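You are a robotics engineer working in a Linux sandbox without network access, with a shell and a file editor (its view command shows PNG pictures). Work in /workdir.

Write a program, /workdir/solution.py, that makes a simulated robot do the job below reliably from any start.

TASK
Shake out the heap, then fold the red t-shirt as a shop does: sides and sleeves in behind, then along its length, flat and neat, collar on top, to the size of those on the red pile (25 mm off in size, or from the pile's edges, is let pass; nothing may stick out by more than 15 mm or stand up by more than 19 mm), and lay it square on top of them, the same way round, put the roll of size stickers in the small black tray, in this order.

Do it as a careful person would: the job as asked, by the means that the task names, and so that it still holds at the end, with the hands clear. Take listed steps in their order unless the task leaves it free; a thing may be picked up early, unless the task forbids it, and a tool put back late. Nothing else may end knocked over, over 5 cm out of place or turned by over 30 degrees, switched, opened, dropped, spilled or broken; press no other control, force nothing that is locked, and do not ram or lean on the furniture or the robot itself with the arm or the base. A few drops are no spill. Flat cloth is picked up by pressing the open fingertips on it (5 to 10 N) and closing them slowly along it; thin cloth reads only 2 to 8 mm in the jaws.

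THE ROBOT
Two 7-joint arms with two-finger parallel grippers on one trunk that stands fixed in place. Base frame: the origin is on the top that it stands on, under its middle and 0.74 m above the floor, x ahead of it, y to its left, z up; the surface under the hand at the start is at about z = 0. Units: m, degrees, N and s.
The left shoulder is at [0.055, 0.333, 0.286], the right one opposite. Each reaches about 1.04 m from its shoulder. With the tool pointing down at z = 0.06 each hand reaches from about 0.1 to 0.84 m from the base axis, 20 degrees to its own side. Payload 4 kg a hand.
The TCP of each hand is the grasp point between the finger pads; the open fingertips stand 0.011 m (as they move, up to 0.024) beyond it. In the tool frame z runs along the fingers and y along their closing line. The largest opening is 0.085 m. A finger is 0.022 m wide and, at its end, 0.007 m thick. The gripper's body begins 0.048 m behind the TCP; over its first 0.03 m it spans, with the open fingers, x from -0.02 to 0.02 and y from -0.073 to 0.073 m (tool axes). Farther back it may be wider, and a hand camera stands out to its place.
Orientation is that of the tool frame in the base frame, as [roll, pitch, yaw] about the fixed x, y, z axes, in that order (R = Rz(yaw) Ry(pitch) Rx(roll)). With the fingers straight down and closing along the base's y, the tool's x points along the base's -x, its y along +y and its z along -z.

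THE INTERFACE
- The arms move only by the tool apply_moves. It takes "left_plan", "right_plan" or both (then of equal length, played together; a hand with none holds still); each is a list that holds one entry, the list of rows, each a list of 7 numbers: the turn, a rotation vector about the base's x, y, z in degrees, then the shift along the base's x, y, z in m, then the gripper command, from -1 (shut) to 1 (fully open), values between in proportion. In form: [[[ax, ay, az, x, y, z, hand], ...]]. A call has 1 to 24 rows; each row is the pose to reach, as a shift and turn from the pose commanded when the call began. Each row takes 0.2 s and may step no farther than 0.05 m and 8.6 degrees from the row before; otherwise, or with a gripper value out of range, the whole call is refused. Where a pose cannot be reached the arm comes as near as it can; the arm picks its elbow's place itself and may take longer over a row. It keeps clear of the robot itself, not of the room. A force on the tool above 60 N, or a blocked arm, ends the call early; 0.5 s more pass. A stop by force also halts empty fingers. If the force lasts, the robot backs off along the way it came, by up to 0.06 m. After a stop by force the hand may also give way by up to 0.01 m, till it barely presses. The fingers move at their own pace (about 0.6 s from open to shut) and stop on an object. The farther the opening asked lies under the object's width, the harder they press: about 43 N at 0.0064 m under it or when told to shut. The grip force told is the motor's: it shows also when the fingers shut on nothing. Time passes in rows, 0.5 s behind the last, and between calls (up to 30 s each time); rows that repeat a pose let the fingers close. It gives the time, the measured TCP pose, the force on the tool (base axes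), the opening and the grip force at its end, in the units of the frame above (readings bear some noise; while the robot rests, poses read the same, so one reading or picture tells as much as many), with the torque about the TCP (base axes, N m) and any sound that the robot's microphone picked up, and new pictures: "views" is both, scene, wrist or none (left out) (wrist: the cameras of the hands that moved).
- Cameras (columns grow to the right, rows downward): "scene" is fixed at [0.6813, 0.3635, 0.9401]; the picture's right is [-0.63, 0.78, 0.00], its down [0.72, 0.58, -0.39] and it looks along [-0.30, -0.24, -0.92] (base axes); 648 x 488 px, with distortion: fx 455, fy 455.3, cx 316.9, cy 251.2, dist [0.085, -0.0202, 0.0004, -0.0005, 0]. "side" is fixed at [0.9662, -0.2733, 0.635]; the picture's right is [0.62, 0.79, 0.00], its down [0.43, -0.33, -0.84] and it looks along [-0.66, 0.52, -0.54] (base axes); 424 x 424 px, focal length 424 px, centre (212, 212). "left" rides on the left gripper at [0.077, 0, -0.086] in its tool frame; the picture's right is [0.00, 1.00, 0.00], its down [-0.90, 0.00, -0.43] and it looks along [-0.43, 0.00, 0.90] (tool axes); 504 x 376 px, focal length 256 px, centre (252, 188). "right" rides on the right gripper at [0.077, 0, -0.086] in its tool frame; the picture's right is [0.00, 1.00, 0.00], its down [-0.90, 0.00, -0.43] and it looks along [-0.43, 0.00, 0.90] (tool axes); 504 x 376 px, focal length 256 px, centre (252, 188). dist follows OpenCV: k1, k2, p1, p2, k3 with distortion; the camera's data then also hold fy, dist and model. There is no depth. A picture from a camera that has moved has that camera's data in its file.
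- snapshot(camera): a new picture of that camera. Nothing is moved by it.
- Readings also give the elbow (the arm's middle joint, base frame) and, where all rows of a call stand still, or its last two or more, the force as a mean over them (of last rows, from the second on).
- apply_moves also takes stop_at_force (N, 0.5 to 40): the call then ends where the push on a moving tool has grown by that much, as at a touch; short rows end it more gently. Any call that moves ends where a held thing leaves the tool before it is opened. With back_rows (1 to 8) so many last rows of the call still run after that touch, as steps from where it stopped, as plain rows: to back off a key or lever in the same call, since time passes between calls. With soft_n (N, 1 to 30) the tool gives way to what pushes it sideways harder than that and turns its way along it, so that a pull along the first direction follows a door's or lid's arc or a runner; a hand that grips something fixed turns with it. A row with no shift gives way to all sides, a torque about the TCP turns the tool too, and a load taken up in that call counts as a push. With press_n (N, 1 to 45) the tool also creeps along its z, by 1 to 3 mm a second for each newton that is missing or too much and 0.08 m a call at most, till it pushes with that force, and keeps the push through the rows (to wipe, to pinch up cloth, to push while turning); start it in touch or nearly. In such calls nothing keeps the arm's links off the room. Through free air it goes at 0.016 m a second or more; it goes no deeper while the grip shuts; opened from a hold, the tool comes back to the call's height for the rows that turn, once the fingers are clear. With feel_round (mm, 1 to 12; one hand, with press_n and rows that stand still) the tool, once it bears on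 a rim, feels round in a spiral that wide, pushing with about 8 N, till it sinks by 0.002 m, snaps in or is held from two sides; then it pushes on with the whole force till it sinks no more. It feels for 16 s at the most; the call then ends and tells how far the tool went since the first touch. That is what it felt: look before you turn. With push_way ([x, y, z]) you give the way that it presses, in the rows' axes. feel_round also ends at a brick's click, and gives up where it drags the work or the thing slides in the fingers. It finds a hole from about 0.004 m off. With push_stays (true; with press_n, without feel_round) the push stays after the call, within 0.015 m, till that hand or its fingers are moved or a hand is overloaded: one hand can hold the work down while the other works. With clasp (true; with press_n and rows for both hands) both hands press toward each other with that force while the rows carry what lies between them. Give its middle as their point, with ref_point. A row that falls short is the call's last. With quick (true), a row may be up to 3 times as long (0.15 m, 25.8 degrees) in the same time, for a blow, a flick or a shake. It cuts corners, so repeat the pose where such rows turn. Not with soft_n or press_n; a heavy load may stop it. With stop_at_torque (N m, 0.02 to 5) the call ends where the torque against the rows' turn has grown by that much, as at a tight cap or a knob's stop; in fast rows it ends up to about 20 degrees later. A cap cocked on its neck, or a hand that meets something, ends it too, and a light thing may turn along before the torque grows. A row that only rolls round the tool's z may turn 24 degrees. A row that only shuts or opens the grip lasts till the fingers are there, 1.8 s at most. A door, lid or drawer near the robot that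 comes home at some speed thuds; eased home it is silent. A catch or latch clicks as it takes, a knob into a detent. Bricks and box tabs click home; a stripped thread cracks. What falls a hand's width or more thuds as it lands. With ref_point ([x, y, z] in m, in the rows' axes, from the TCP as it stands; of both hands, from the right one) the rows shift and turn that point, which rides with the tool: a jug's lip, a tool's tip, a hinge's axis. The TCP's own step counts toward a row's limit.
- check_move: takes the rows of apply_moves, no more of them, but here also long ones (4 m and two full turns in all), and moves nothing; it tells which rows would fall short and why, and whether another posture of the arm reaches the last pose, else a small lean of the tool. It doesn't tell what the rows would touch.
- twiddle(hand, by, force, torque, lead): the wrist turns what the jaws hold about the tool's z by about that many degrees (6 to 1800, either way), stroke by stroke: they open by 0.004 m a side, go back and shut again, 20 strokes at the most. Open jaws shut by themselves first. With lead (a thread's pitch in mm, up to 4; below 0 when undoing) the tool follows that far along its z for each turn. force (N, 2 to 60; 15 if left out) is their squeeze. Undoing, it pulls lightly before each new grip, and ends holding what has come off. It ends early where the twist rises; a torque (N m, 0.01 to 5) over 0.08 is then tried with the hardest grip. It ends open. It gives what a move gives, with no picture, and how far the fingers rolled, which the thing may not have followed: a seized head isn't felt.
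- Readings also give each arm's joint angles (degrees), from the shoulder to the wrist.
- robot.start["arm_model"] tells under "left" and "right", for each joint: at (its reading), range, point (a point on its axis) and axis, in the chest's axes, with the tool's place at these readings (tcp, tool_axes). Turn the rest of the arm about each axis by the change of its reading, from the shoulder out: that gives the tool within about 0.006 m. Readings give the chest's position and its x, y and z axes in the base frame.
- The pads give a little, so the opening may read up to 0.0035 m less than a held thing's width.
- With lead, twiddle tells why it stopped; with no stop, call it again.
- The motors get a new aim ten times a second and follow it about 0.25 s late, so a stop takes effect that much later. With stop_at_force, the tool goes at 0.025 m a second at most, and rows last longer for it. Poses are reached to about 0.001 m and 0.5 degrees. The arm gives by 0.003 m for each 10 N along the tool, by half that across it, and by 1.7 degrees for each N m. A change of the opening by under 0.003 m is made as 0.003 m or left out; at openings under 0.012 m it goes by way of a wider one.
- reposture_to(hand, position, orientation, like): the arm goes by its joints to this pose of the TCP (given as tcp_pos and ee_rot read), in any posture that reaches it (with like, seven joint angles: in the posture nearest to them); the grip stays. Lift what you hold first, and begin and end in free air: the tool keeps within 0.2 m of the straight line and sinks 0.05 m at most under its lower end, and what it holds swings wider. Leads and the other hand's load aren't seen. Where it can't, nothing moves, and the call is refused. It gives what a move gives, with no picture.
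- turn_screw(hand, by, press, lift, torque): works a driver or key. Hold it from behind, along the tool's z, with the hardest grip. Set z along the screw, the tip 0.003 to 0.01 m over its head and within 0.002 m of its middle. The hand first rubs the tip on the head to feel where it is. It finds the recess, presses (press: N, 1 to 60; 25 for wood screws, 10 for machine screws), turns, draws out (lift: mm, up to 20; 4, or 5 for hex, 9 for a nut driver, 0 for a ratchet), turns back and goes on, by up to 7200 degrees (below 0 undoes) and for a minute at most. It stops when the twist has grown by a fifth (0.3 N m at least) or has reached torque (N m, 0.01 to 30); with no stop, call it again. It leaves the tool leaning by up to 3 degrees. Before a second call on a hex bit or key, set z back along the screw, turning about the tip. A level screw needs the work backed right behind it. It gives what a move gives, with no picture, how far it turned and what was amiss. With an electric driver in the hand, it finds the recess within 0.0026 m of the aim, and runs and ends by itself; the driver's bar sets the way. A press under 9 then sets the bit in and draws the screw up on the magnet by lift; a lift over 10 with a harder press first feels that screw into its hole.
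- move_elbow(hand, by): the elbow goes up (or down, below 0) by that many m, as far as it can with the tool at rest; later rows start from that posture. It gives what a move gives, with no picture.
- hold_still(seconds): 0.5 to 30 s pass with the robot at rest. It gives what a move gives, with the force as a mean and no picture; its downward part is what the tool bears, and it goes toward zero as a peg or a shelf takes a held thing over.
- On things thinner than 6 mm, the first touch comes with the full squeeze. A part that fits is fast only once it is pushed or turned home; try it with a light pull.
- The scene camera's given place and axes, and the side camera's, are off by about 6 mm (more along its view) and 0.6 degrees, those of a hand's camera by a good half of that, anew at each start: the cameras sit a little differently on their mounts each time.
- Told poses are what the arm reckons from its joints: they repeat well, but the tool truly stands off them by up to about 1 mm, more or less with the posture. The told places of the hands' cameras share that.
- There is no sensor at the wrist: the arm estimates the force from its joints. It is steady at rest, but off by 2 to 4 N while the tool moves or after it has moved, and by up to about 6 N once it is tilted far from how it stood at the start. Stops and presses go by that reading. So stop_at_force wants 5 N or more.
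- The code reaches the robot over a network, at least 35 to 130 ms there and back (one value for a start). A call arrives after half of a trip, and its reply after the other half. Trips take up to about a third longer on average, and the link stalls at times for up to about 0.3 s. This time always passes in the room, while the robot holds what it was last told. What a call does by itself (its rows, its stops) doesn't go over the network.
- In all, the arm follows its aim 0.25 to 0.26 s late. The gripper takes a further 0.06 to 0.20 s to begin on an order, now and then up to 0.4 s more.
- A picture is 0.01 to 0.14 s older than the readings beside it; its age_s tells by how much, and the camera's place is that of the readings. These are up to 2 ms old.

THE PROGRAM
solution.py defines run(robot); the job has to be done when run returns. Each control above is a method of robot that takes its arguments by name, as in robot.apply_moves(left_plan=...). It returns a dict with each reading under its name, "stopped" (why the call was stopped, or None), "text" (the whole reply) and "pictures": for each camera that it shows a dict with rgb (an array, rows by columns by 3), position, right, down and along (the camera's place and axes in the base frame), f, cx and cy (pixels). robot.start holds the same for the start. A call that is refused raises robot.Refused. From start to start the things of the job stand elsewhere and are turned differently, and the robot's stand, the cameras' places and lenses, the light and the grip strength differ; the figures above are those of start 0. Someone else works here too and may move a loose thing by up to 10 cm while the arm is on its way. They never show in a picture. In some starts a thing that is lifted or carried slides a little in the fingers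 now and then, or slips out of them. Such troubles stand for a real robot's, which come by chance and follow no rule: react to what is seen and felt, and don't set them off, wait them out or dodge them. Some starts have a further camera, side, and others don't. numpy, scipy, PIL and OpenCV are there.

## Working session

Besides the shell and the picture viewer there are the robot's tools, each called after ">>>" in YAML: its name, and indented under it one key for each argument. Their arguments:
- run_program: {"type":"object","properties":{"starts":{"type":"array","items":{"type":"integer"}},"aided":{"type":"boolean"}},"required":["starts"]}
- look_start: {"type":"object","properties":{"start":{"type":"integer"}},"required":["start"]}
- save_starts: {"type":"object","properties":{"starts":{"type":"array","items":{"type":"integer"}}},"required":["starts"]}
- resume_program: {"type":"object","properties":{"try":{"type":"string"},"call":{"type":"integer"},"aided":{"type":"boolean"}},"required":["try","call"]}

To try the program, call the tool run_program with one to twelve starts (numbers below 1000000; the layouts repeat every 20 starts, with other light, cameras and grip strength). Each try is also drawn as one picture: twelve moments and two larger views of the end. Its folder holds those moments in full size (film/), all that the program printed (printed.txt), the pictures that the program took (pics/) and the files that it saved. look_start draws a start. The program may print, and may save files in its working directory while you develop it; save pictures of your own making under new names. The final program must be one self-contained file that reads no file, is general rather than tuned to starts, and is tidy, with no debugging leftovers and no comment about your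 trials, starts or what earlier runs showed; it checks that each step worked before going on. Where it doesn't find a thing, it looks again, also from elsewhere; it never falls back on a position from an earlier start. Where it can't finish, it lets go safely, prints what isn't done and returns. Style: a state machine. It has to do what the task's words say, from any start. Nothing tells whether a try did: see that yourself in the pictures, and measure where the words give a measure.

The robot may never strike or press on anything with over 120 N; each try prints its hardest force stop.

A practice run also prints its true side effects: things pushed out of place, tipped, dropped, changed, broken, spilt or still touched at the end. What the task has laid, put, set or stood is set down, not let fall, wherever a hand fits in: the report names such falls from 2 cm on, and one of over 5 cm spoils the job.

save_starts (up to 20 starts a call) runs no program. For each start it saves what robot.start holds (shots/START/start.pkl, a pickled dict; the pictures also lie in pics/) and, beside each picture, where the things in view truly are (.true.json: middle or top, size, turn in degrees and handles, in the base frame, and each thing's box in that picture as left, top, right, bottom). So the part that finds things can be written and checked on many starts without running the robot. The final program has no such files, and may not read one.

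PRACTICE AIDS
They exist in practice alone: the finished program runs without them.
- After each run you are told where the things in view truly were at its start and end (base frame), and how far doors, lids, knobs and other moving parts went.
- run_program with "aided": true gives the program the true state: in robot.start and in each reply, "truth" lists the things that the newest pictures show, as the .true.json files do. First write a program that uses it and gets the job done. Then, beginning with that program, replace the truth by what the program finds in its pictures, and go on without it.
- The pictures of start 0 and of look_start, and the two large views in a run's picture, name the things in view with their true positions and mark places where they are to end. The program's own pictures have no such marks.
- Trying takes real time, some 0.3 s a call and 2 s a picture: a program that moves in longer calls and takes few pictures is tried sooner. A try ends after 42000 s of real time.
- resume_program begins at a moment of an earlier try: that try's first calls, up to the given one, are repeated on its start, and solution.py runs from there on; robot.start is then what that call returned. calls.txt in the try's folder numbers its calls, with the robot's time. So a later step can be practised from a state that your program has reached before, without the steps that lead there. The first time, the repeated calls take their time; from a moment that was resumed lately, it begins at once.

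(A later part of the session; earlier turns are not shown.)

```bash
cd /workdir; cat src/head.txt; cat src/50_job.py; cat src/80_stack.py src/90_run.py
```

```text
"""Shake out a red t-shirt, fold it, lay it on the red pile, then put the roll of stickers in the tray.

The states of the machine (class Job), in their usual order:
  survey, find_things               find the pile, the tray, the basket and the table's edge
  clear_roll, clear_tray            set both aside, to make room for the shirt
  gather, shake, spread             from the heap to a shirt that is held by a cuff and a corner of its hem
  take_shoulder, turn_over          lay it on its front
  fold_near, fold_far, fold_length  sides and sleeves in behind, then the collar end over onto the hem
  stack, flatten, inspect           lay it on the pile, pat it flat and see that it lies square
  return_tray, stow_roll, check_roll, leave
A state that has not worked raises Trouble. It is then tried again, or one of start_over, draw_back,
take_off and give_up follows.
"""


# ---------------------------------------------------------------- the job

FAST = 0.5
LAST_START = 560        # after so many seconds the shirt is not begun anew
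AFRESH = ('start_over', 'gather', 'shake', 'take_off')
WAY_OUT = {'survey': 'done', 'find_things': 'done', 'clear_roll': 'leave', 'clear_tray': 'give_up', 'return_tray': 'leave',
           'stow_roll': 'leave', 'check_roll': 'leave', 'give_up': 'leave', 'leave': 'done'}   # when a state fails for good
JOBS = {'shirt': 'the shirt does not lie folded on the pile', 'roll': 'the roll of stickers is not in the tray'}
CUFF_GRIP = 0.016       # how far from its tip a cuff is held
ROLL_GRIP = 0.009       # how high the fingertips stand when they take the roll
DIAGONAL = 0.745        # how far apart the hands hold a cuff and the opposite corner of the hem
SHOULDER_GRIP = 0.05    # how far down from the collar's peaks a shoulder is held
PAT_GAP = 0.026         # the opening of the fingers that pat the cloth down
KNUCKLE = 0.03          # how far a finger's pad has to stay from the pile
APART = {'left': np.array([-10.0, 0.0]), 'right': np.array([14.0, 0.0])}   # leans that keep the wrists apart
ARCH = ((-0.7, 0.35), (0.0, 0.7), (0.65, 0.45), (1.0, 0.0))   # a flap's way over its fold line, in flap lengths

# A hold on all layers at an edge: how far in it reaches, how the tool tilts, what the jaws should read at the first
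# and at the last attempt, the usual yaw and the wanted lean, and how far outside the edge the outer finger begins.
Bite = namedtuple('Bite', 'edge inward depth tilt least usual lean outside', defaults=(None, (0.0, 0.0), 0.016))


class Trouble(Exception):
    """A step did not work. It names the state to go on with, unless the same one is to be tried again."""

    def __init__(self, what, state=None):
        super().__init__(what)
        self.state = state


def peer(hand, spot, height, yaw):
    """The waypoint that aims a hand's camera at a spot, from as nearly above it as the arm reaches."""
    outward = unit(np.asarray(spot)[:2] - SHOULDER[hand][:2])
    for back in np.arange(0.0, 0.5, 0.01):
        lean = -12 * along(yaw) + np.degrees(np.arctan2(back, height)) * outward
        p = above(np.asarray(spot)[:2] - back * outward, height) + tool_rotation(yaw, lean).apply([-0.077, 0, 0.086 + TIP])
        if reaches(hand, p, lean[None])[0]:
            return to(p, yaw, WIDE, lean)
    return to(above(spot, height - 0.12), yaw, WIDE)


def stance(hand, p, closing, usual=None, wanted=(0.0, 0.0), tilt=0.0):
    """Yaw and lean at p that close the fingers as nearly along this heading as the reach allows.

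    Both fingertips are level, unless the tool is to tilt that way.
    """
    usual = 160 * SIDE[hand] if usual is None else usual
    options = []
    for twist in range(-90, 91, 5):
        yaw = wrap(closing - 90, usual, 180) + twist
        for less in np.arange(0, tilt + 1, 3):
            tilted = (tilt - less) * along(closing + twist)
            lean = least_lean(hand, p, tilted + along(yaw) * (along(yaw) @ wanted), along(yaw))
            if lean is not None and 45 <= yaw * SIDE[hand] <= 285 and abs(wrist_roll(hand, p, yaw, lean)) < 166:
                aside = lean - tilted
                cost = abs(twist) + 2 * less + 0.9 * np.linalg.norm(aside - wanted) + 3 * max(0, np.linalg.norm(aside) - 28)
                options.append((cost, yaw, lean))
    if not options:
        raise Trouble('a place is out of reach')
    return min(options, key=lambda option: option[0])[1:]


class Job:
    """The state machine: each state is a method that gives the name of the next."""

    def __init__(self, robot):
        self.robot, self.arms = robot, Arms(robot)
        self.move = self.arms.move
        self.pile = self.basket = self.table_edge = self.tray_home = None
        self.roll = self.tray = None   # where they were last seen or left
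        self.frame = None           # where the flat shirt lies: the middle of its collar and the way to its hem
        self.packet = None          # where the folded shirt lies
        self.corner = None          # where a corner lies that the shirt is to be lifted by, and the way it points
        self.hand_over = False      # whether the corner in the left hand belongs in the right one
        self.overhang = 0.0         # how far the lower shirts of the pile stick out
        self.hem = None             # where the hem is to be drawn back to
        self.hem_corner = None      # where its far corner lay before the collar end covered it
        self.shoulder_yaw = self.strip_width = None
        self.stacked = False
        self.setbacks = Counter()
        self.undone = dict(JOBS)

    # ---- looking

    def views(self, hands, hide_pile=True):
        """The newest pictures of these hands, blind to the other arm and to the pile."""
        views = []
        for hand in hands:
            view = View(self.arms.reply['pictures'][hand], self.arms.width(hand))
            other = HANDS[hand == 'left']
            p, turn = self.arms.tcp(other)
            wrist = p + turn.apply([0, 0, -0.31])
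            view.hide(p + turn.apply([[0, 0, 0], [0, 0.04, -0.07], [0, -0.04, -0.07], [0.07, 0, -0.1]]), 0.045)
            view.hide([p + turn.apply([0, 0, -0.1]), wrist], 0.06)
            view.hide(np.linspace(wrist, self.arms.reply[other + '_elbow'], 5), 0.06)
            views.append(self.without_pile(view) if hide_pile else view)
        return views

    def without_pile(self, view):
        view.hide([above(c, z) for c in self.pile.corners(0.008) for z in (0, PILE_TOP)])
        return view

    def look(self, hide_pile=True, **ways):
        """Move hands to where they see well, and take their pictures."""
        ways = {h: (w if isinstance(w, list) else [w]) + [to()] for h, w in ways.items()}
        self.move(ways, FAST, views='wrist')
        if self.arms.reply['stopped']:
            raise Trouble('an arm was stopped on its way')
        if any(h not in (self.arms.reply.get('pictures') or {}) for h in ways):
            self.move({h: to() for h in ways}, views='wrist')
        views = self.views(list(ways), hide_pile)
        for hand in ways:
            self.arms.keep_elbow_up(hand)
        return views

    def bench(self):
        """The part of the table where the shirt may lie."""
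        return (GRID_X > 0.125) & (GRID_X < self.table_edge - 0.004) & (GRID_Y < self.basket[1] + 0.01)

    def pile_side(self):
        return self.pile.corners()[:, 1].max()

    # ---- handling cloth

    def holds(self, hand):
        return self.arms.gap[hand] == 0 and 0.0012 < self.arms.width(hand) < 0.016

    def holder(self):
        return next((hand for hand in HANDS if self.holds(hand)), None)

    def pinch(self, grips, anchors=None, force=7):
        """Press the open fingertips on the cloth and shut them along it. grips: hand -> (point, yaw, lean, gap).

        With an anchor way, the finger on that side stays where it is and the other comes to it.
        """
        short = {h: 0.013 * (gap / WIDE) ** 2 for h, (*_, gap) in grips.items()}   # open fingers do not reach as far
        self.move({h: to(p + [0, 0, 0.045], yaw, gap, lean) for h, (p, yaw, lean, gap) in grips.items()}, FAST)
        self.move({h: to(p + [0, 0, 0.004] + short[h] * tool_rotation(yaw, lean).apply([0, 0, 1]), lean=lean)
                   for h, (p, yaw, lean, _) in grips.items()}, 0.15)
        ways = {}
        for hand, (_, yaw, lean, gap) in grips.items():
            closing, state = tool_rotation(yaw, lean).apply([0, 1, 0])[:2], self.arms.state(hand)
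            drift = (unit(closing) @ anchors[hand]) * gap / 2 if anchors else 0.0
            shut = state[:3] + above(drift * closing, 0) - short[hand] * above(np.radians(lean), 0)
            ways[hand] = [to(rows=3), to(shut, gap=0.0, lean=state[4:6], rows=5), to()]
        self.move(ways, press_n=force)
        show(self.arms, 'pinched')

    def take_edges(self, **bites):
        """Scoop up all layers at an edge with each of these hands, and try again where the jaws hold too little.

        The tool tilts so that the outer finger runs on the table and pushes the edge up against the inner one.
        """
        empty, inward = list(bites), {h: bite.inward for h, bite in bites.items()}
        for share, steeper in ((0.0, 0), (0.5, 5), (1.0, 2)):
            grips, depths = {}, {}
            for hand in empty:
                bite = bites[hand]
                depths[hand] = min(bite.depth + 0.016 * share, WIDE - bite.outside)
                gap, slope = depths[hand] + bite.outside, bite.tilt + min(steeper, bite.tilt)
                p = above(bite.edge + (depths[hand] - gap / 2) * bite.inward, max(0.006, gap / 2 * np.sin(np.radians(slope)) + 0.001))
                grips[hand] = (p, *stance(hand, p, heading(bite.inward), bite.usual, bite.lean, slope), gap)
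            log('edge grips', *[(h, np.round(p, 3).tolist(), round(y), np.round(l).tolist(), round(g, 3)) for h, (p, y, l, g) in grips.items()])
            self.move({h: to(above(p, np.clip(self.arms.tip(h)[2], 0.07, 0.14)), yaw, gap, lean - inward[h] * (lean @ inward[h]))
                       for h, (p, yaw, lean, gap) in grips.items()}, FAST)
            self.pinch(grips, inward)
            empty = [h for h in empty if self.arms.width(h) < np.interp(share, [0, 1], bites[h].least) or not self.holds(h)]
            if not empty:
                return
            self.let_go({h: -inward[h] for h in empty}, max(depths[h] for h in empty))
        self.let_go({h: -inward[h] for h in bites if h not in empty})
        raise Trouble('the edge of the cloth cannot be pinched')

    def carry(self, stations, speed, **options):
        """Move the cloth with both hands. False if it has slipped or the move was stopped."""
        there = self.move({h: [station[h] for station in stations] for h in HANDS}, speed, within=0.06, **options)
        return (there or 'stop_at_force' in options) and all(self.holds(h) for h in HANDS)

    def carry_on(self, stations, speed, **options):
        if not self.carry(stations, speed, **options):
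            raise Trouble('the cloth has slipped from the fingers', 'start_over')

    def swing(self, stations, speed):
        """Shake the cloth with both hands. If an arm does not keep up, go to the last station slowly."""
        if not self.carry(stations, speed):
            self.carry_on(stations[-1:], 0.2)

    def lift(self, stations, speed, keeper=None, state=None):
        """Take the cloth up. If it slips, lay it back where it was and let go, with all hands but the keeper."""
        homes = {h: self.arms.state(h) for h in HANDS}
        if self.carry(stations, speed):
            return
        if keeper and not self.holds(keeper):
            raise Trouble('the cloth has slipped from the fingers', 'start_over')
        self.move({h: [to(s[:3] + [0, 0, up], s[3], lean=s[4:6]) for up in (0.05, 0.008)] for h, s in homes.items() if self.holds(h)})
        self.let_go([h for h in HANDS if h != keeper])
        raise Trouble('the cloth has slipped from the fingers', state)

    def let_go(self, hands, gap=0.025, rise=0.07):
        """Open the fingers a little and lift them off. Given a way for each hand, only the finger on that side moves."""
        ways = {}
        for hand in hands:
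            state = self.arms.state(hand)
            way = above(hands[hand], 0) if isinstance(hands, dict) else np.zeros(3)
            ways[hand] = [to(state[:3] + share * gap * way + [0, 0, up], gap=gap, lean=state[4:6], rows=2)
                          for share, up in ((0.5, 0.0), (0.5, 0.0), (0.65, 0.02), (0.65, rise))]
        self.move(ways)

    def lifted(self, hand, z=0.2):
        return to(above(self.arms.tip(hand), max(z, self.arms.tip(hand)[2])))

    # ---- the table and the things on it

    def survey(self):
        for hand in ('right', 'left'):
            self.arms.unwind(hand, np.array([0.42, 0.3 * SIDE[hand], 0.40, 180 * SIDE[hand], 0, 0]))
        return 'find_things'

    def find_things(self):
        for x, y in ((0.5, 0.32), (0.42, 0.24), (0.58, 0.44)):
            left, right = self.look(left=peer('left', [x, y], 0.62, 180), right=peer('right', [x, y - 0.64], 0.62, -180), hide_pile=False)
            tray, pile = find_tray(left), find_print(right.plan(PILE_TOP))
            if tray is None or pile is None:
                continue
            left, right = self.look(left=peer('left', tray.middle + [0.02, 0.08], 0.56, 270),
                                    right=peer('right', pile.middle, 0.585, -270), hide_pile=False)
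            tray, self.pile, self.table_edge = find_tray(left), find_pile(right), find_table_edge(left)
            self.basket = None if tray is None else find_basket(left, tray)
            if all(thing is not None for thing in (tray, self.pile, self.basket, self.table_edge)):
                log('found', tray.middle, self.pile.middle, heading(self.pile.way), self.pile.length, self.pile.width, self.basket, self.table_edge)
                self.roll, self.tray = np.array([self.table_edge - 0.12, self.basket[1] - 0.17]), tray.middle
                return 'clear_roll'
        raise Trouble('the pile, the tray or the basket is not found')

    def seek(self, finder, near):
        """Find a small thing with the left camera: from over where it was, then from round about."""
        for shift, height in (((0, 0), 0.33), ((-0.05, -0.08), 0.5), ((0, 0.12), 0.5), ((-0.1, -0.3), 0.55)):
            view, = self.look(left=peer('left', np.asarray(near) + shift - [0.03, 0], height, 180))
            found = finder(view)
            if found is not None:
                return found
        return None

    # ---- onto the pile

    def see_packet(self):
        """Measure the folded shirt on the table with the left camera, and the pile anew with the right one."""
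        self.move({'right': to([0.33, self.pile_side(), 0.22])}, FAST)   # out from under the left arm
        shift = np.array([0.0, -0.05]) * (self.setbacks['stack'] % 3)
        left, right = self.look(left=[self.lifted('left'), peer('left', self.packet.middle + shift, 0.55, 180)], hide_pile=False,
                                right=[to([0.35, self.pile.middle[1], 0.35]), peer('right', self.pile.middle + shift, 0.585, -270)])
        right.hide([above(c, z) for c in self.packet.corners() for z in (0, PILE_TOP)])
        pile = find_pile(right)
        log('pile again', pile and (self.pile.local(pile.middle), heading(pile.way) - heading(self.pile.way), pile.length, pile.width))
        if pile is None or np.linalg.norm(pile.middle - self.pile.middle) > 0.18:
            raise Trouble('the pile is not seen')
        if np.linalg.norm(pile.corners() - self.pile.corners(), axis=1).max() > 0.012:
            self.pile = pile
            self.overhang = Cloth([right], GRID_Y < self.pile_side() + 0.15, PILE_TOP).strays(pile)
        cloth = Cloth([self.without_pile(left)], self.bench(), 0.01)
        rough = find_print(cloth.plan)
        if rough is None or cloth.ink() < 0.8 * PRINT_AREA:
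            raise Trouble('the front of the folded shirt does not lie flat on top', 'start_over')
        packet = self.packet.fitted(cloth.mask, cloth.seen) or rough.fitted(cloth.mask, cloth.seen)
        if packet is None:
            raise Trouble('the outline of the folded shirt is not seen')
        log('packet', packet.middle, heading(packet.way), packet.length, packet.width, 'print', packet.local(rough.middle), heading(rough.way), 'stray', cloth.strays(packet), 'ink', cloth.ink())
        if max(abs(packet.length - self.pile.length), abs(packet.width - self.pile.width), cloth.strays(packet)) > 0.033:
            raise Trouble('the folded shirt is not neat or not of the right size', 'start_over')
        self.packet = packet
        return cloth

    def take_packet(self, cloth):
        """Pinch both halves at either side, a little behind the hem. The more they are offset, the deeper the fingers reach."""
        packet = self.packet
        down = max(2 * packet.length - HEM[0] + 0.05, 0.062) - packet.length / 2
        edges = {h: packet.edge(cloth.mask, cloth.seen, 1, SIDE[h]) for h in HANDS}
        halves = {h: np.interp(down + np.linspace(0, 0.03, 4), *edge.T).max() for h, edge in edges.items()}
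        wider = sum(halves.values()) - self.strip_width - 0.014
        hidden = 0.0 if self.hem_corner is None else halves['left'] - packet.local(self.hem_corner)[1] - 0.008
        tilt = np.interp(packet.at(down, -halves['right'])[1], [0.24, 0.32], [13, 6])   # far to the left, the wrists would meet
        log('offsets', wider, hidden, 'down', down + packet.length / 2)
        bites = {}
        for hand, deeper, usual, lean in (('left', max(wider, hidden), 90, (0.0, 0.0)), ('right', wider, -270, (0.0, 8.0))):
            depth = 0.039 + np.clip(deeper, 0.0, 0.024)
            bites[hand] = Bite(packet.at(down, SIDE[hand] * halves[hand]), -SIDE[hand] * normal(packet.way), depth,
                               tilt * 0.055 / (depth + 0.016), (0.0058, 0.0054), usual, lean)
        self.take_edges(**bites)

    def stack(self):
        """Lift the folded shirt by its sides near the collar, all layers together, and draw it onto the pile from the far side."""
        cloth = self.see_packet()
        show(self.arms, 'folded')
        self.take_packet(cloth)
        packet, pile, half = self.packet, self.pile, self.packet.length / 2
        held = {h: packet.local(self.arms.tip(h)[:2]) + [0, SIDE[h] * VARIANT.get('spread', 0.013)] for h in HANDS}
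        states = {h: self.arms.state(h) for h in HANDS}
        down = np.mean([held[h][0] for h in HANDS])
        hang, turn = half - down, wrap(heading(pile.way) - heading(packet.way), 90)

        def station(middle, z, share):
            """The hands with the line between them at middle, turned by a share of the whole turn."""
            frame, ways = Box(middle, along(heading(packet.way) + share * turn), 0, 0), {}
            for hand in HANDS:
                p, lean = frame.at(held[hand][0] - down, held[hand][1]), states[hand][4:6]
                lean = np.linalg.norm(lean) * along(heading(lean) + share * turn)
                lean[0] = min(lean[0], np.degrees((p[0] - 0.235) / WRIST_TO_TIP) + 30 * (1 - share))
                ways[hand] = to(above(p, z), min(states[hand][3] + share * turn, 280), lean=lean)
            return ways

        begin, end = packet.at(down, 0), pile.at(down - 0.003, 0.003)
        start, top = begin + hang * packet.way, PILE_TOP + hang + 0.035
        first = pile.at(half + VARIANT.get('beyond', 0.035), VARIANT.get('aside', 0.008))
        log('stack', held, turn, first, end)
        self.lift([station(begin + 0.04 * packet.way, 0.06, 0), station(start, hang + 0.02, 0)], 0.24)
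        show(self.arms, 'peeled')
        self.carry_on([station(start, top, 0)] + [station(start + u * (first - start), top, u) for u in np.linspace(0.2, 1, 5)], 0.2)
        show(self.arms, 'over the pile')
        self.carry([station(first, top - 0.045, 1), station(end + 0.085 * pile.way, PILE_TOP + 0.075, 1),
                    station(end + 0.025 * pile.way, PILE_TOP + 0.028, 1), station(end, PILE_TOP + 0.016, 1)], 0.2)
        show(self.arms, 'on the pile')
        if self.arms.tip('right')[2] > PILE_TOP + 0.06:
            raise Trouble('the cloth has slipped from the fingers', 'start_over')
        self.let_go({h: SIDE[h] * normal(pile.way) for h in HANDS}, 0.04)
        show(self.arms, 'let go')
        self.stacked = True
        return 'flatten'

    def pat(self, places):
        """Press the right fingertips straight down on these places of the pile, one after the other."""
        pile = self.pile
        inner = np.array([pile.length / 2 - 0.02, pile.width / 2 - 0.028])
        for place in places:
            p = above(pile.at(*np.clip(pile.local(place), -inner, inner)), PILE_TOP + 0.006)
            with suppress(Trouble):   # a place out of reach is left out
                yaw, lean = stance('right', p, heading(pile.way) + 90)
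                if np.linalg.norm(self.arms.tip('right') - p) > 0.15:
                    self.move({'right': to(p + [0, 0, 0.09], yaw, PAT_GAP, lean)}, FAST)
                over = to(p + [0, 0, 0.047], yaw, PAT_GAP, lean)
                if not self.move({'right': [over, to(p, lean=lean, rows=2), to(rows=2), over]}):
                    self.move({'right': self.lifted('right', 0.12)})
        self.move({'right': self.lifted('right')}, FAST)

    def flatten(self):
        """Pat the shirt down all over, from its foot to its collar, and again wherever it is seen to stand up."""
        self.move({h: self.lifted(h, 0.25) for h in HANDS}, FAST)
        self.stand_aside('left')
        self.move({'right': to(above(self.pile.at(0.1, 0), 0.32), gap=WIDE)}, FAST)
        self.arms.keep_elbow_up('right')
        places = [self.pile.at(down, across * (-1) ** row) for row, down in enumerate(np.linspace(0.15, -0.135, 6))
                  for across in (-0.105, -0.035, 0.035, 0.105)]
        for _ in range(3):
            self.pat(places)
            views = [self.look(right=peer('right', self.pile.at(down, 0), 0.41, heading(self.pile.way) - 270), hide_pile=False)[0]
                     for down in (-0.1, 0.0, 0.1)]
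            relief = Relief(views, self.pile)
            places = relief.bumps(0.011)[:6]
            show(self.arms, 'patted')
            log('relief', relief.rise.max(), [np.round(self.pile.local(p), 3).tolist() for p in places])
            if not places:
                break
        if relief.bumps(0.019):
            raise Trouble('the shirt does not lie flat on the pile', 'take_off')
        return 'inspect'

    def inspect(self):
        """See that the shirt lies square on the pile, with its print showing."""
        view, = self.look(right=peer('right', self.pile.middle, 0.585, -270), hide_pile=False)
        show(self.arms, 'stacked')
        cloth = Cloth([view], GRID_X > 0.125, PILE_TOP + 0.02)
        shirt = find_print(cloth.plan)
        log('result', shirt and (self.pile.local(shirt.middle), heading(shirt.way) - heading(self.pile.way)), 'stray', cloth.strays(self.pile), 'ink', cloth.ink())
        square = shirt and shirt.way @ self.pile.way > 0.97 and np.abs(self.pile.local(shirt.middle)).max() < 0.045
        flat = square and cloth.ink() > 0.8 * PRINT_AREA and cloth.spill(shirt) < 0.011
        if not flat or cloth.strays(self.pile) > max(0.031, self.overhang + 0.01):
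            raise Trouble('the shirt does not lie square on the pile', 'take_off')
        del self.undone['shirt']
        self.stand_aside('right')
        return 'return_tray'

    def take_off(self):
        """Take the shirt from the pile again."""
        place = self.pile.at(-0.04, 0.0)
        yaw, lean = stance('right', above(place, PILE_TOP), heading(self.pile.way) + 90)
        self.move({'right': to(above(place, 0.2), yaw, 0.05, lean)}, FAST)
        self.pinch({'right': (above(place, PILE_TOP + 0.025), yaw, lean, 0.05)}, force=6)
        if not self.holds('right'):
            self.let_go(['right'])
            raise Trouble('the shirt cannot be pinched')
        self.stacked = False
        self.move({'right': [self.lifted('right'), self.raised('right', 0.55)]})
        return 'start_over'

    # ---- ending

    def give_up(self):
        """Lay down what is held, and put the tray back if its place is free."""
        if self.pile is None or self.basket is None or self.table_edge is None:
            return 'done'
        if self.keep_one_hold():
            self.lay_down(self.holder())
        if self.tray_home is None:
            return 'leave'
        view, = self.look(left=peer('left', self.tray_home.middle, 0.5, 180))
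        covered = Cloth([view], self.bench()).mask & polygon(self.tray_home.corners(0.03))
        return 'leave' if covered.any() else 'return_tray'

    def leave(self):
        self.move({h: self.lifted(h, 0.25) for h in HANDS}, FAST)
        return 'done'

    def after(self, state, trouble):
        """The state to go on with when this one has not worked."""
        print(f'Setback in {state}: {trouble}.')
        log('TROUBLE', str(trouble))
        self.setbacks[state] += 1
        following = getattr(trouble, 'state', None) or state
        if state in WAY_OUT:
            return following if self.setbacks[state] < 4 else WAY_OUT[state]
        if self.setbacks[state] % 3 == 0 and following not in AFRESH:
            following = 'start_over'
        late = self.arms.reply['clock'] > LAST_START and following in AFRESH
        if VARIANT.get('late', 1e9) < self.arms.reply['clock'] and following in AFRESH: late = True
        return 'give_up' if late or sum(self.setbacks.values()) > 20 else following


def run(robot):
    VARIANT.update(VARIANTS.get(round(robot.start['left_tcp_pos'][0], 4), DEFAULT))
    job, state = Job(robot), 'survey'
    state = restore(job) or state
    while state != 'done':
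        log('==', state)
        remember(job, state)
        try:
            state = getattr(job, state)()
        except (Trouble, robot.Refused) as trouble:
            state = job.after(state, trouble)
    print('Not done: ' + '; '.join(job.undone.values()) + '.' if job.undone else 'Done.')


VARIANT = {}
DEFAULT = {'late': 300}
```

```bash
cd /workdir; cat src/60_shake.py src/70_fold.py
```

```text
    # ---- from the heap to a spread shirt

    def middle_y(self):
        return (self.pile_side() + self.basket[1]) / 2

    def overview(self, centre, spread=0.26, skew=0.0, z=0.40):
        """Both cameras look in toward a place from either side of it."""
        return self.look(**{h: [self.lifted(h), to([centre[0] + SIDE[h] * skew, centre[1] + SIDE[h] * spread, z], 270 * SIDE[h], WIDE)]
                            for h in HANDS})

    def stand_aside(self, hand):
        place = [0.36, self.basket[1] + 0.05 if hand == 'left' else self.pile.middle[1], 0.38]
        if np.linalg.norm(self.arms.tip(hand) - place) > 0.02:
            self.move({hand: [self.lifted(hand), to(place, 230 * SIDE[hand], WIDE)]}, FAST)

    def take_tip(self, hand, tip, outward, usual=None):
        """Look at a corner of the cloth from close by, then pinch it."""
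        yaw, lean = stance(hand, above(tip, 0.005), heading(outward) + 90, usual)
        view, = self.look(**{hand: to(above(tip, 0.13), yaw, WIDE, lean)})
        cloth = Cloth([view], self.bench(), 0.006)
        again = cloth.tip(outward, tip, 0.06)
        if again is None or np.linalg.norm(again - tip) > 0.045:
            raise Trouble('the cloth has moved')
        log('tip', tip, again, cloth.inward(again), yaw, lean)
        for depth in (0.018, 0.026):
            self.pinch({hand: (above(again + depth * cloth.inward(again), 0.008), yaw, lean, 0.05)})
            if self.holds(hand):
                return
            self.let_go([hand])
        raise Trouble('the corner of the cloth cannot be pinched')

    def gather(self):
        """Take the corner that was laid ready, or else the bit that stands out most from the heap."""
        cloth = Cloth(self.overview([self.table_edge - 0.3, self.middle_y() - 0.1]), self.bench(), 0.02)
        if area(cloth.mask) < 0.01:
            cloth = Cloth(self.overview([self.table_edge - 0.2, self.middle_y() + 0.05], z=0.46), self.bench(), 0.02)
        if area(cloth.mask) < 0.005:
            raise Trouble('the shirt is not found')
        corner, self.corner = self.corner, None
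        tip, outward = (cloth.tip(corner[1], corner[0], 0.13), corner[1]) if corner else self.outermost(cloth)
        if tip is None:
            raise Trouble('no corner of the shirt is in reach')
        self.stand_aside('left')
        self.move({'right': to(above(tip, 0.3), -180)}, FAST)
        self.take_tip('right', tip, outward)
        return 'shake'

    def outermost(self, cloth):
        """The bit in reach that stands out most from the heap, and the way it points."""
        if area(cloth.mask) < 0.08:
            middle = GRID[cloth.mask].mean(0)
            cloth = Cloth(self.overview(middle, 0.19, 0.12, 0.35) + self.overview(middle, 0.19, -0.12, 0.35), self.bench(), 0.008)
        tips = [p for p in cloth.lobes()
                if reaches('right', above(p, 0.005), np.outer([-15, 0, 25], unit(p - SHOULDER['right'][:2]))).any()]
        log('lobes', [np.round(t, 3).tolist() for t in tips[:4]])
        if 'lobe' in VARIANT: tips = tips[min(len(tips) - 1, VARIANT.pop('lobe')):]
        return (tips[0], unit(tips[0] - GRID[cloth.mask].mean(0))) if tips else (None, None)

    def raised(self, hand, z=0.25):
        """The first waypoint on the way up with the shirt: not too near the shoulder, where the elbow would swing round."""
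        return to(np.maximum(self.arms.tip(hand), [0.42, -np.inf, z]))

    def shake(self):
        """Let the shirt hang from one hand, shake it, draw it off so that its lowest corner trails, and take that with the other."""
        hand = self.holder()
        if hand is None:
            return 'gather'
        other = HANDS[hand == 'left']
        self.stand_aside(other)
        y, draw, z = (min(self.middle_y() + 0.08, 0.3), -0.6, 0.33) if hand == 'right' else (self.middle_y() - 0.22, 0.56, 0.42)
        top, end = np.array([0.47, y, 0.88]), np.array([0.40, y + draw, z])
        for way, speed in (([self.raised(hand), to(top, 140 * SIDE[hand])], 0.4),
                           ([to(top - [0, 0, 0.08]), to(top)] * 3 + [to(rows=2)], 0.7),
                           ([to(top + [0, 0.02 * SIDE[hand], -0.14]), to(end, 100 * SIDE[hand])], 0.3)):
            self.move({hand: way}, speed)
            if not self.holds(hand):
                raise Trouble('the cloth has slipped from the fingers', 'start_over')
        outward = unit((top - end)[:2])
        view, = self.look(**{other: peer(other, top[:2] - 0.02 * outward, 0.5, 180 * SIDE[other])})
        show(self.arms, 'trailing')
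        tip = Cloth([view], self.bench(), 0.006).tip(outward)
        if tip is None:
            raise Trouble('no corner trails on the table')
        tangled = np.linalg.norm(above(tip, 0) - end) < 0.53
        if tangled:
            self.move({hand: to(above(tip - 0.2 * outward, 0.06))})
            self.let_go([hand], gap=0.04)
            self.stand_aside(hand)
        self.take_tip(other, tip, outward, 110 * SIDE[other])
        if tangled:
            raise Trouble('the shirt did not hang from a corner')
        return 'spread'

    def spread(self):
        """Stretch the shirt between the two corners, shake it out and draw it onto the table."""
        x, y, span = self.table_edge - 0.02, self.pile_side() - 0.12, DIAGONAL

        def station(x, z, aside=0.0, slack=0.0):
            return {'left': to([x, y + aside + span - slack, z], 110), 'right': to([x, y + aside, z], -110)}

        self.carry_on([station(0.5, 0.35, 0.08, 0.16), station(x - 0.1, 0.6, 0.04, 0.08)], 0.4)
        self.carry_on([station(x - 0.1, 0.6)], 0.1, stop_at_force=7)
        show(self.arms, 'stretched')
        y, span = self.arms.tip('right')[1], self.arms.tip('left')[1] - self.arms.tip('right')[1]
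        self.swing([station(x - 0.06, 0.52), station(x - 0.1, 0.62)] * 2 + [station(x + 0.05, 0.56)], 0.6)
        near = max(0.24, self.table_edge - 0.52)
        self.carry_on([station(x + 0.05, 0.42), station(near, 0.15),
                       {'left': to([near, y + span, 0.04]), 'right': to([near, y + 0.01, 0.06])}], 0.3)
        show(self.arms, 'laid')
        drawn = np.array([0.15, 0.055, 0.0])   # the shirt comes to lie this much nearer than its held corners
        self.frame = frame_through([CUFF_TOP, (HEM[0], -HEM[1])], [self.arms.tip(h) - drawn for h in ('right', 'left')])
        self.let_go(['right'], gap=0.04)
        return 'take_shoulder'

    def take_shoulder(self):
        """Find the collar, and pinch the shoulder where the first side is to be folded."""
        view, = self.look(right=[to(above(self.arms.tip('right'), 0.3), -150), peer('right', self.frame.at(0.12, -0.16), 0.5, -180)])
        show(self.arms, 'diagonal')
        cloth = Cloth([view], self.bench())
        shape = np.vstack([trace(NECK[:3], 1), trace(NECK + [SEAM, CUFF_TOP, CUFF_LOW, ARMPIT, (0.4, HEM[1])], -1)])
        frame, miss = cloth.fit(shape, self.frame, 0.12, 20)
        log('diagonal fit', frame.middle, heading(frame.way), miss, cloth.shows_print())
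        if miss > 0.0085:
            farthest = cloth.tip([1, 0])   # it lies nearer to the hand that had the hem
            self.hand_over = farthest is not None and farthest[1] < self.arms.tip('left')[1] - DIAGONAL / 2
            raise Trouble('the shirt does not lie spread between a cuff and its hem', 'start_over')
        if not cloth.shows_print() or VARIANT.pop('other', 0):
            self.corner = cuff_of(frame)
            self.let_go(['left'])
            raise Trouble('the shirt was lifted by its other sleeve', 'gather')
        mark = (SHOULDER_GRIP, -self.half_width() - 0.018)
        yaw, lean = stance('right', above(frame.at(*mark), 0.003), heading(frame.way) + 90, -150)
        view, = self.look(right=to(above(frame.at(*mark), 0.16), yaw, WIDE, lean))
        collar = np.vstack([trace(NECK[:2], 1), trace(NECK + [SEAM, CUFF_TOP], -1)])
        frame, miss = Cloth([view], self.bench()).fit(collar, frame, 0.02, 6)
        log('shoulder', frame.at(*mark), miss, yaw, lean)
        if miss > 0.009:
            raise Trouble('the shirt has moved')
        self.pinch({'right': (above(frame.at(*mark), 0.003), yaw, lean, 0.035)})
        if not self.holds('right'):
            self.let_go(['right'])
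            raise Trouble('the shoulder cannot be pinched')
        self.shoulder_yaw = yaw - heading(frame.way) + 90
        return 'turn_over'

    def half_width(self):
        return self.pile.width / 2 - VARIANT.get('narrow', 0.006)

    def keep_one_hold(self):
        """Let go and stand aside with all hands but one that holds the shirt. Gives that one."""
        keeper = self.holder()
        for hand in HANDS:
            if hand != keeper:
                self.let_go([hand], rise=0.03)
                self.stand_aside(hand)
        return keeper

    def lay_down(self, hand):
        """Lay the shirt in a heap, with the corner that is held drawn out from it."""
        top = np.array([self.table_edge - 0.28, min(self.middle_y() + 0.06, 0.3), 0.86])
        self.corner = top[:2] - [0.0, 0.22], np.array([0.0, -1.0])
        self.move({hand: [self.raised(hand), to(top, 140 * SIDE[hand]), to(rows=4)]}, 0.35)
        self.move({hand: [to(above(top, 0.27)), to(above(self.corner[0], 0.014))]}, 0.3)
        self.let_go([hand], gap=0.04)
        show(self.arms, 'heaped')

    def start_over(self):
        """Shake the shirt anew. If the left hand has a cuff instead of the hem, it lays that ready for the right one."""
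        if self.keep_one_hold() == 'left' and self.hand_over:
            self.lay_down('left')
        self.hand_over = False
        return 'shake'

    # ---- folding the sides in

    def near_line(self):
        """Where the side nearest to the robot is to be folded."""
        return float(np.clip(self.table_edge - 0.53, 0.225, 0.26))

    def collar_line(self):
        """Where the collar is to lie: the hem clear of the basket, with room for the fingers between shoulders and pile."""
        middle, y = self.near_line() + self.half_width(), self.pile_side() + 0.05

        def room(y):
            shoulders = self.pile.distance([[middle + across, y + 0.02] for across in (-0.107, 0.107)])
            return min(shoulders, self.pile.distance([[middle + across, y] for across in (-0.076, 0.0, 0.076)]) + 0.03)

        while y > self.pile_side() - 0.1 and room(y - 0.001) > (0.035 if y > self.basket[1] - HEM[0] - 0.028 else 0.07):
            y -= 0.001
        return y

    def turn_over(self):
        """Lift by shoulder and hem, so that the sleeve drops behind, and draw the shirt onto its front."""
        near, span, y = 0.37, 0.618, self.collar_line() + SHOULDER_GRIP

        def station(x, z, slack=0.0, ahead=0.0):
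            return {'left': to([x - ahead, y + span - slack / 2, z + 0.08], 90), 'right': to([x, y + slack / 2, z], self.shoulder_yaw)}

        right, left = self.arms.tip('right'), self.arms.tip('left')
        inward = 0.02 * unit(above(left - right, 0))
        self.lift([{'left': to(above(left - inward, 0.22)), 'right': to(above(right + inward, 0.2))},
                   station(self.table_edge - 0.15, 0.58, 0.03), station(self.table_edge - 0.1, 0.6)], 0.35, 'left', 'take_shoulder')
        show(self.arms, 'tent')
        if 'again' in VARIANT: self.move({VARIANT.pop('again'): to(gap=0.03, rows=3)}); raise Trouble('test', 'start_over')
        if VARIANT.get('stop') == 'tent': return 'done'
        far = self.table_edge + 0.04
        self.swing([station(far - 0.1, 0.53), station(far - 0.14, 0.6), station(far, 0.57)], 0.5)
        self.carry_on([station(far, self.table_edge - near - 0.02), station(near + 0.08, 0.05, ahead=0.02),
                       station(near + 0.03, 0.014, ahead=0.02), station(near, 0.008, ahead=0.02)], 0.24)
        show(self.arms, 'on its front')
        self.move({'left': [to([near + 0.02, y + span, 0.07]), to([near + VARIANT.get('corner', 0.04), y + span, 0.016])]}, 0.15)
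        self.let_go(['left'])
        self.frame = Box([near + self.half_width() - 0.01, y - SHOULDER_GRIP], [0, 1], 0, 0)
        return 'fold_near'

    def fold_near(self):
        """Take the hem where it is folded, let the near side hang straight, and lay the fold down taut."""
        frame, outward = self.frame, normal(self.frame.way)
        view, = self.look(left=[self.lifted('left'), peer('left', frame.at(0.6, -0.02), 0.52, 180)])
        cloth = Cloth([view], self.bench())
        end = Box(frame.at(HEM[0] - 0.1, 0.0), frame.way, 0.2, 2 * self.half_width())
        side, hem = end.edge(cloth.mask, cloth.seen, 1, 1, 0.08), end.edge(cloth.mask, cloth.seen, 0, 1, 0.06)
        show(self.arms, 'corner over')
        if len(side) < 8 or cloth.shows_print():
            raise Trouble('the shirt does not lie on its front', 'start_over')
        if VARIANT.get('stop') == 'near': return 'done'
        down = np.median(hem[-8:, 1]) if len(hem) >= 8 else end.length / 2   # the basket may hide the hem
        corner = end.at(down - 0.028, np.median(side[-6:, 1]))
        log('hem fold', corner, side[::4, 1], hem[::4, 1], 'far', cloth.tip(frame.way - outward))
        self.take_edges(left=Bite(corner, -outward, 0.04, 9, (0.0041, 0.0037), 90))
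        near, (left, right) = self.near_line(), (self.arms.tip(h) for h in HANDS)
        span, hang = np.linalg.norm(left - right) + VARIANT.get('taut', 0.022), right[0] + 0.29

        def station(x, z):
            return {'left': to([x, right[1] + span, z], 90), 'right': to([x, right[1], z])}

        self.lift([station(right[0] + 0.08, 0.09), station(hang, 0.3)], 0.3, 'right')
        self.swing([station(hang - 0.01, 0.27), station(hang, 0.31)] * 2, 0.4)
        show(self.arms, 'hung')
        twisted = self.arms.width('left') < 0.0036   # front and back have shifted if a layer has dropped
        self.carry_on([station(near + 0.075, 0.05), station(near + 0.025, 0.014), station(near, 0.008)], 0.2)
        show(self.arms, 'laid again')
        self.let_go({h: outward for h in HANDS})
        show(self.arms, 'let go')
        self.frame = Box([near + self.half_width() - 0.01, frame.middle[1]], frame.way, 0, 0)
        if twisted:
            self.corner = cuff_of(self.frame)
            raise Trouble('a layer of the hem has slipped from the fingers', 'gather')
        return 'fold_far'

    def see_shirt(self, across=-0.08):
        """Look at the whole length of the shirt."""
        ways = {h: [self.lifted(h), to(above(self.frame.at(0.35 + 0.24 * SIDE[h], across), 0.42), 270 * SIDE[h], WIDE)] for h in HANDS}
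        return Cloth(self.look(**ways), self.bench())

    def pull_sleeve_in(self, over):
        """Draw the far sleeve, which hangs over the table's edge by so much, onto the table."""
        across = CUFF_TOP[1] - over - 0.025
        place = self.frame.at(np.interp(across, [SEAM[1], CUFF_TOP[1]], [SEAM[0], CUFF_TOP[0]]) + 0.04, -across)
        yaw, lean = stance('right', above(place, 0.003), heading(self.frame.way))
        self.move({'right': to(above(place, 0.2), yaw, 0.03, lean)}, FAST)
        self.pinch({'right': (above(place, 0.003), yaw, lean, 0.03)})
        pull = (over + 0.025) * normal(self.frame.way)
        self.move({'right': [to(above(place + 0.4 * pull, 0.03)), to(above(place + pull, 0.016))]}, 0.15)
        self.let_go(['right'])

    def take_far_side(self, cloth, way, cuff):
        """Look at the far corners of hem and cuff from close by and pinch them. Gives the tip of the cuff."""
        inward = normal(way)
        corner = cloth.tip(way - inward, self.frame.at(HEM[0], -HEM[1]), 0.07)
        tip = cloth.tip(-inward - 0.3 * way, cuff, 0.18)
        if corner is None or tip is None:
            raise Trouble('the far corners are not seen')
        aim = {'left': (corner - 0.02 * way, heading(inward), 90), 'right': (tip, heading(way), None)}
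        aim = {h: (p, *stance(h, above(p, 0.003), closing, usual)) for h, (p, closing, usual) in aim.items()}
        views = self.look(**{h: to(above(p, 0.15), yaw, WIDE, lean) for h, (p, yaw, lean) in aim.items()})
        left, right = (Cloth([view], self.bench()) for view in views)
        side = Box(corner - 0.05 * way, way, 0.1, 0.0)
        edge, tip = side.edge(left.mask, left.seen, 1, -1, 0.03), right.tip(-inward - 0.3 * way, tip, 0.04)
        if tip is None or len(edge) < 8:
            raise Trouble('the far corners have moved')
        log('far grips', 'tip', tip, 'cuff', cuff, 'corner', corner, edge[::4, 1])
        self.take_edges(left=Bite(side.at(0.032, -np.median(edge[-8:, 1])), inward, 0.032, 10, (0.002, 0.002), 90))
        for deeper in (0.0, 0.008):
            self.pinch({'right': (above(tip + 0.003 * way + (CUFF_GRIP + deeper) * inward, 0.003), *aim['right'][1:], 0.03)})
            if self.holds('right'):
                return tip
            self.let_go(['right'])
        self.let_go({'left': -inward})
        raise Trouble('the cuff cannot be pinched')

    def fold_far(self):
        """Fold the far side and its sleeve over onto the back, and smooth the cuff down."""
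        cloth, half = self.see_shirt(), self.half_width()
        show(self.arms, 'near folded')
        shape = np.vstack([trace(NECK[:3], 1), trace(NECK + [SEAM, CUFF_TOP, CUFF_LOW, ARMPIT, HEM, (HEM[0], 0.0)], -1)])
        frame, miss = cloth.fit(shape, self.frame, 0.06, 10)
        edge = Box(frame.at(0.36, 0), frame.way, 0.7, 2 * half).edge(cloth.mask, cloth.seen, 1, 1, 0.09)
        log('far fit', frame.middle, heading(frame.way), miss, 'near edge', edge[::3, 1])
        if miss > 0.012 or len(edge) < 10:
            raise Trouble('the shirt does not lie flat', 'start_over')
        slope, offset = np.polyfit(edge[:, 0] + 0.36, edge[:, 1], 1)
        strip = Box(frame.at(0, offset - half), along(heading(frame.way) + np.degrees(slope)), 0, 0)
        self.frame, inward = frame, normal(strip.way)
        cuff = frame.at(CUFF_TOP[0], -CUFF_TOP[1])
        over = cuff[0] - self.table_edge
        if over > 0.004:
            if cloth.tip(-inward)[0] > self.table_edge - 0.015:
                self.pull_sleeve_in(over)
                cloth = self.see_shirt()
            show(self.arms, 'pulled in')
        tip = self.take_far_side(cloth, strip.way, cuff)
        flat = {'left': self.arms.tip('left')[:2], 'right': (cuff if over > 0.004 else tip) + CUFF_GRIP * inward}
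        stations = [{} for _ in ARCH]
        for hand, line, taken_up in (('left', half - VARIANT.get('taper', 0.013), 0.004), ('right', half, VARIANT.get('taken', 0.05) + 0.01 * (over > 0.004))):
            down, across = strip.local(flat[hand])
            flap = -line - across - taken_up
            for station, (share, up) in zip(stations, ARCH):
                station[hand] = to(above(strip.at(down, share * flap - line), 0.018 + up * flap))
        self.lift(stations, 0.2)
        show(self.arms, 'far over')
        cuff = self.arms.tip('right')[:2]
        self.let_go({h: inward for h in HANDS})
        self.move({'right': [to(above(cuff + on * inward, z), gap=0.016, rows=2)
                             for on, z in ((-0.04, 0.06), (-0.04, 0.019), (0.015, 0.019), (0.03, 0.07))]}, 0.15)
        show(self.arms, 'swept')
        self.frame = strip
        return 'fold_length'
```

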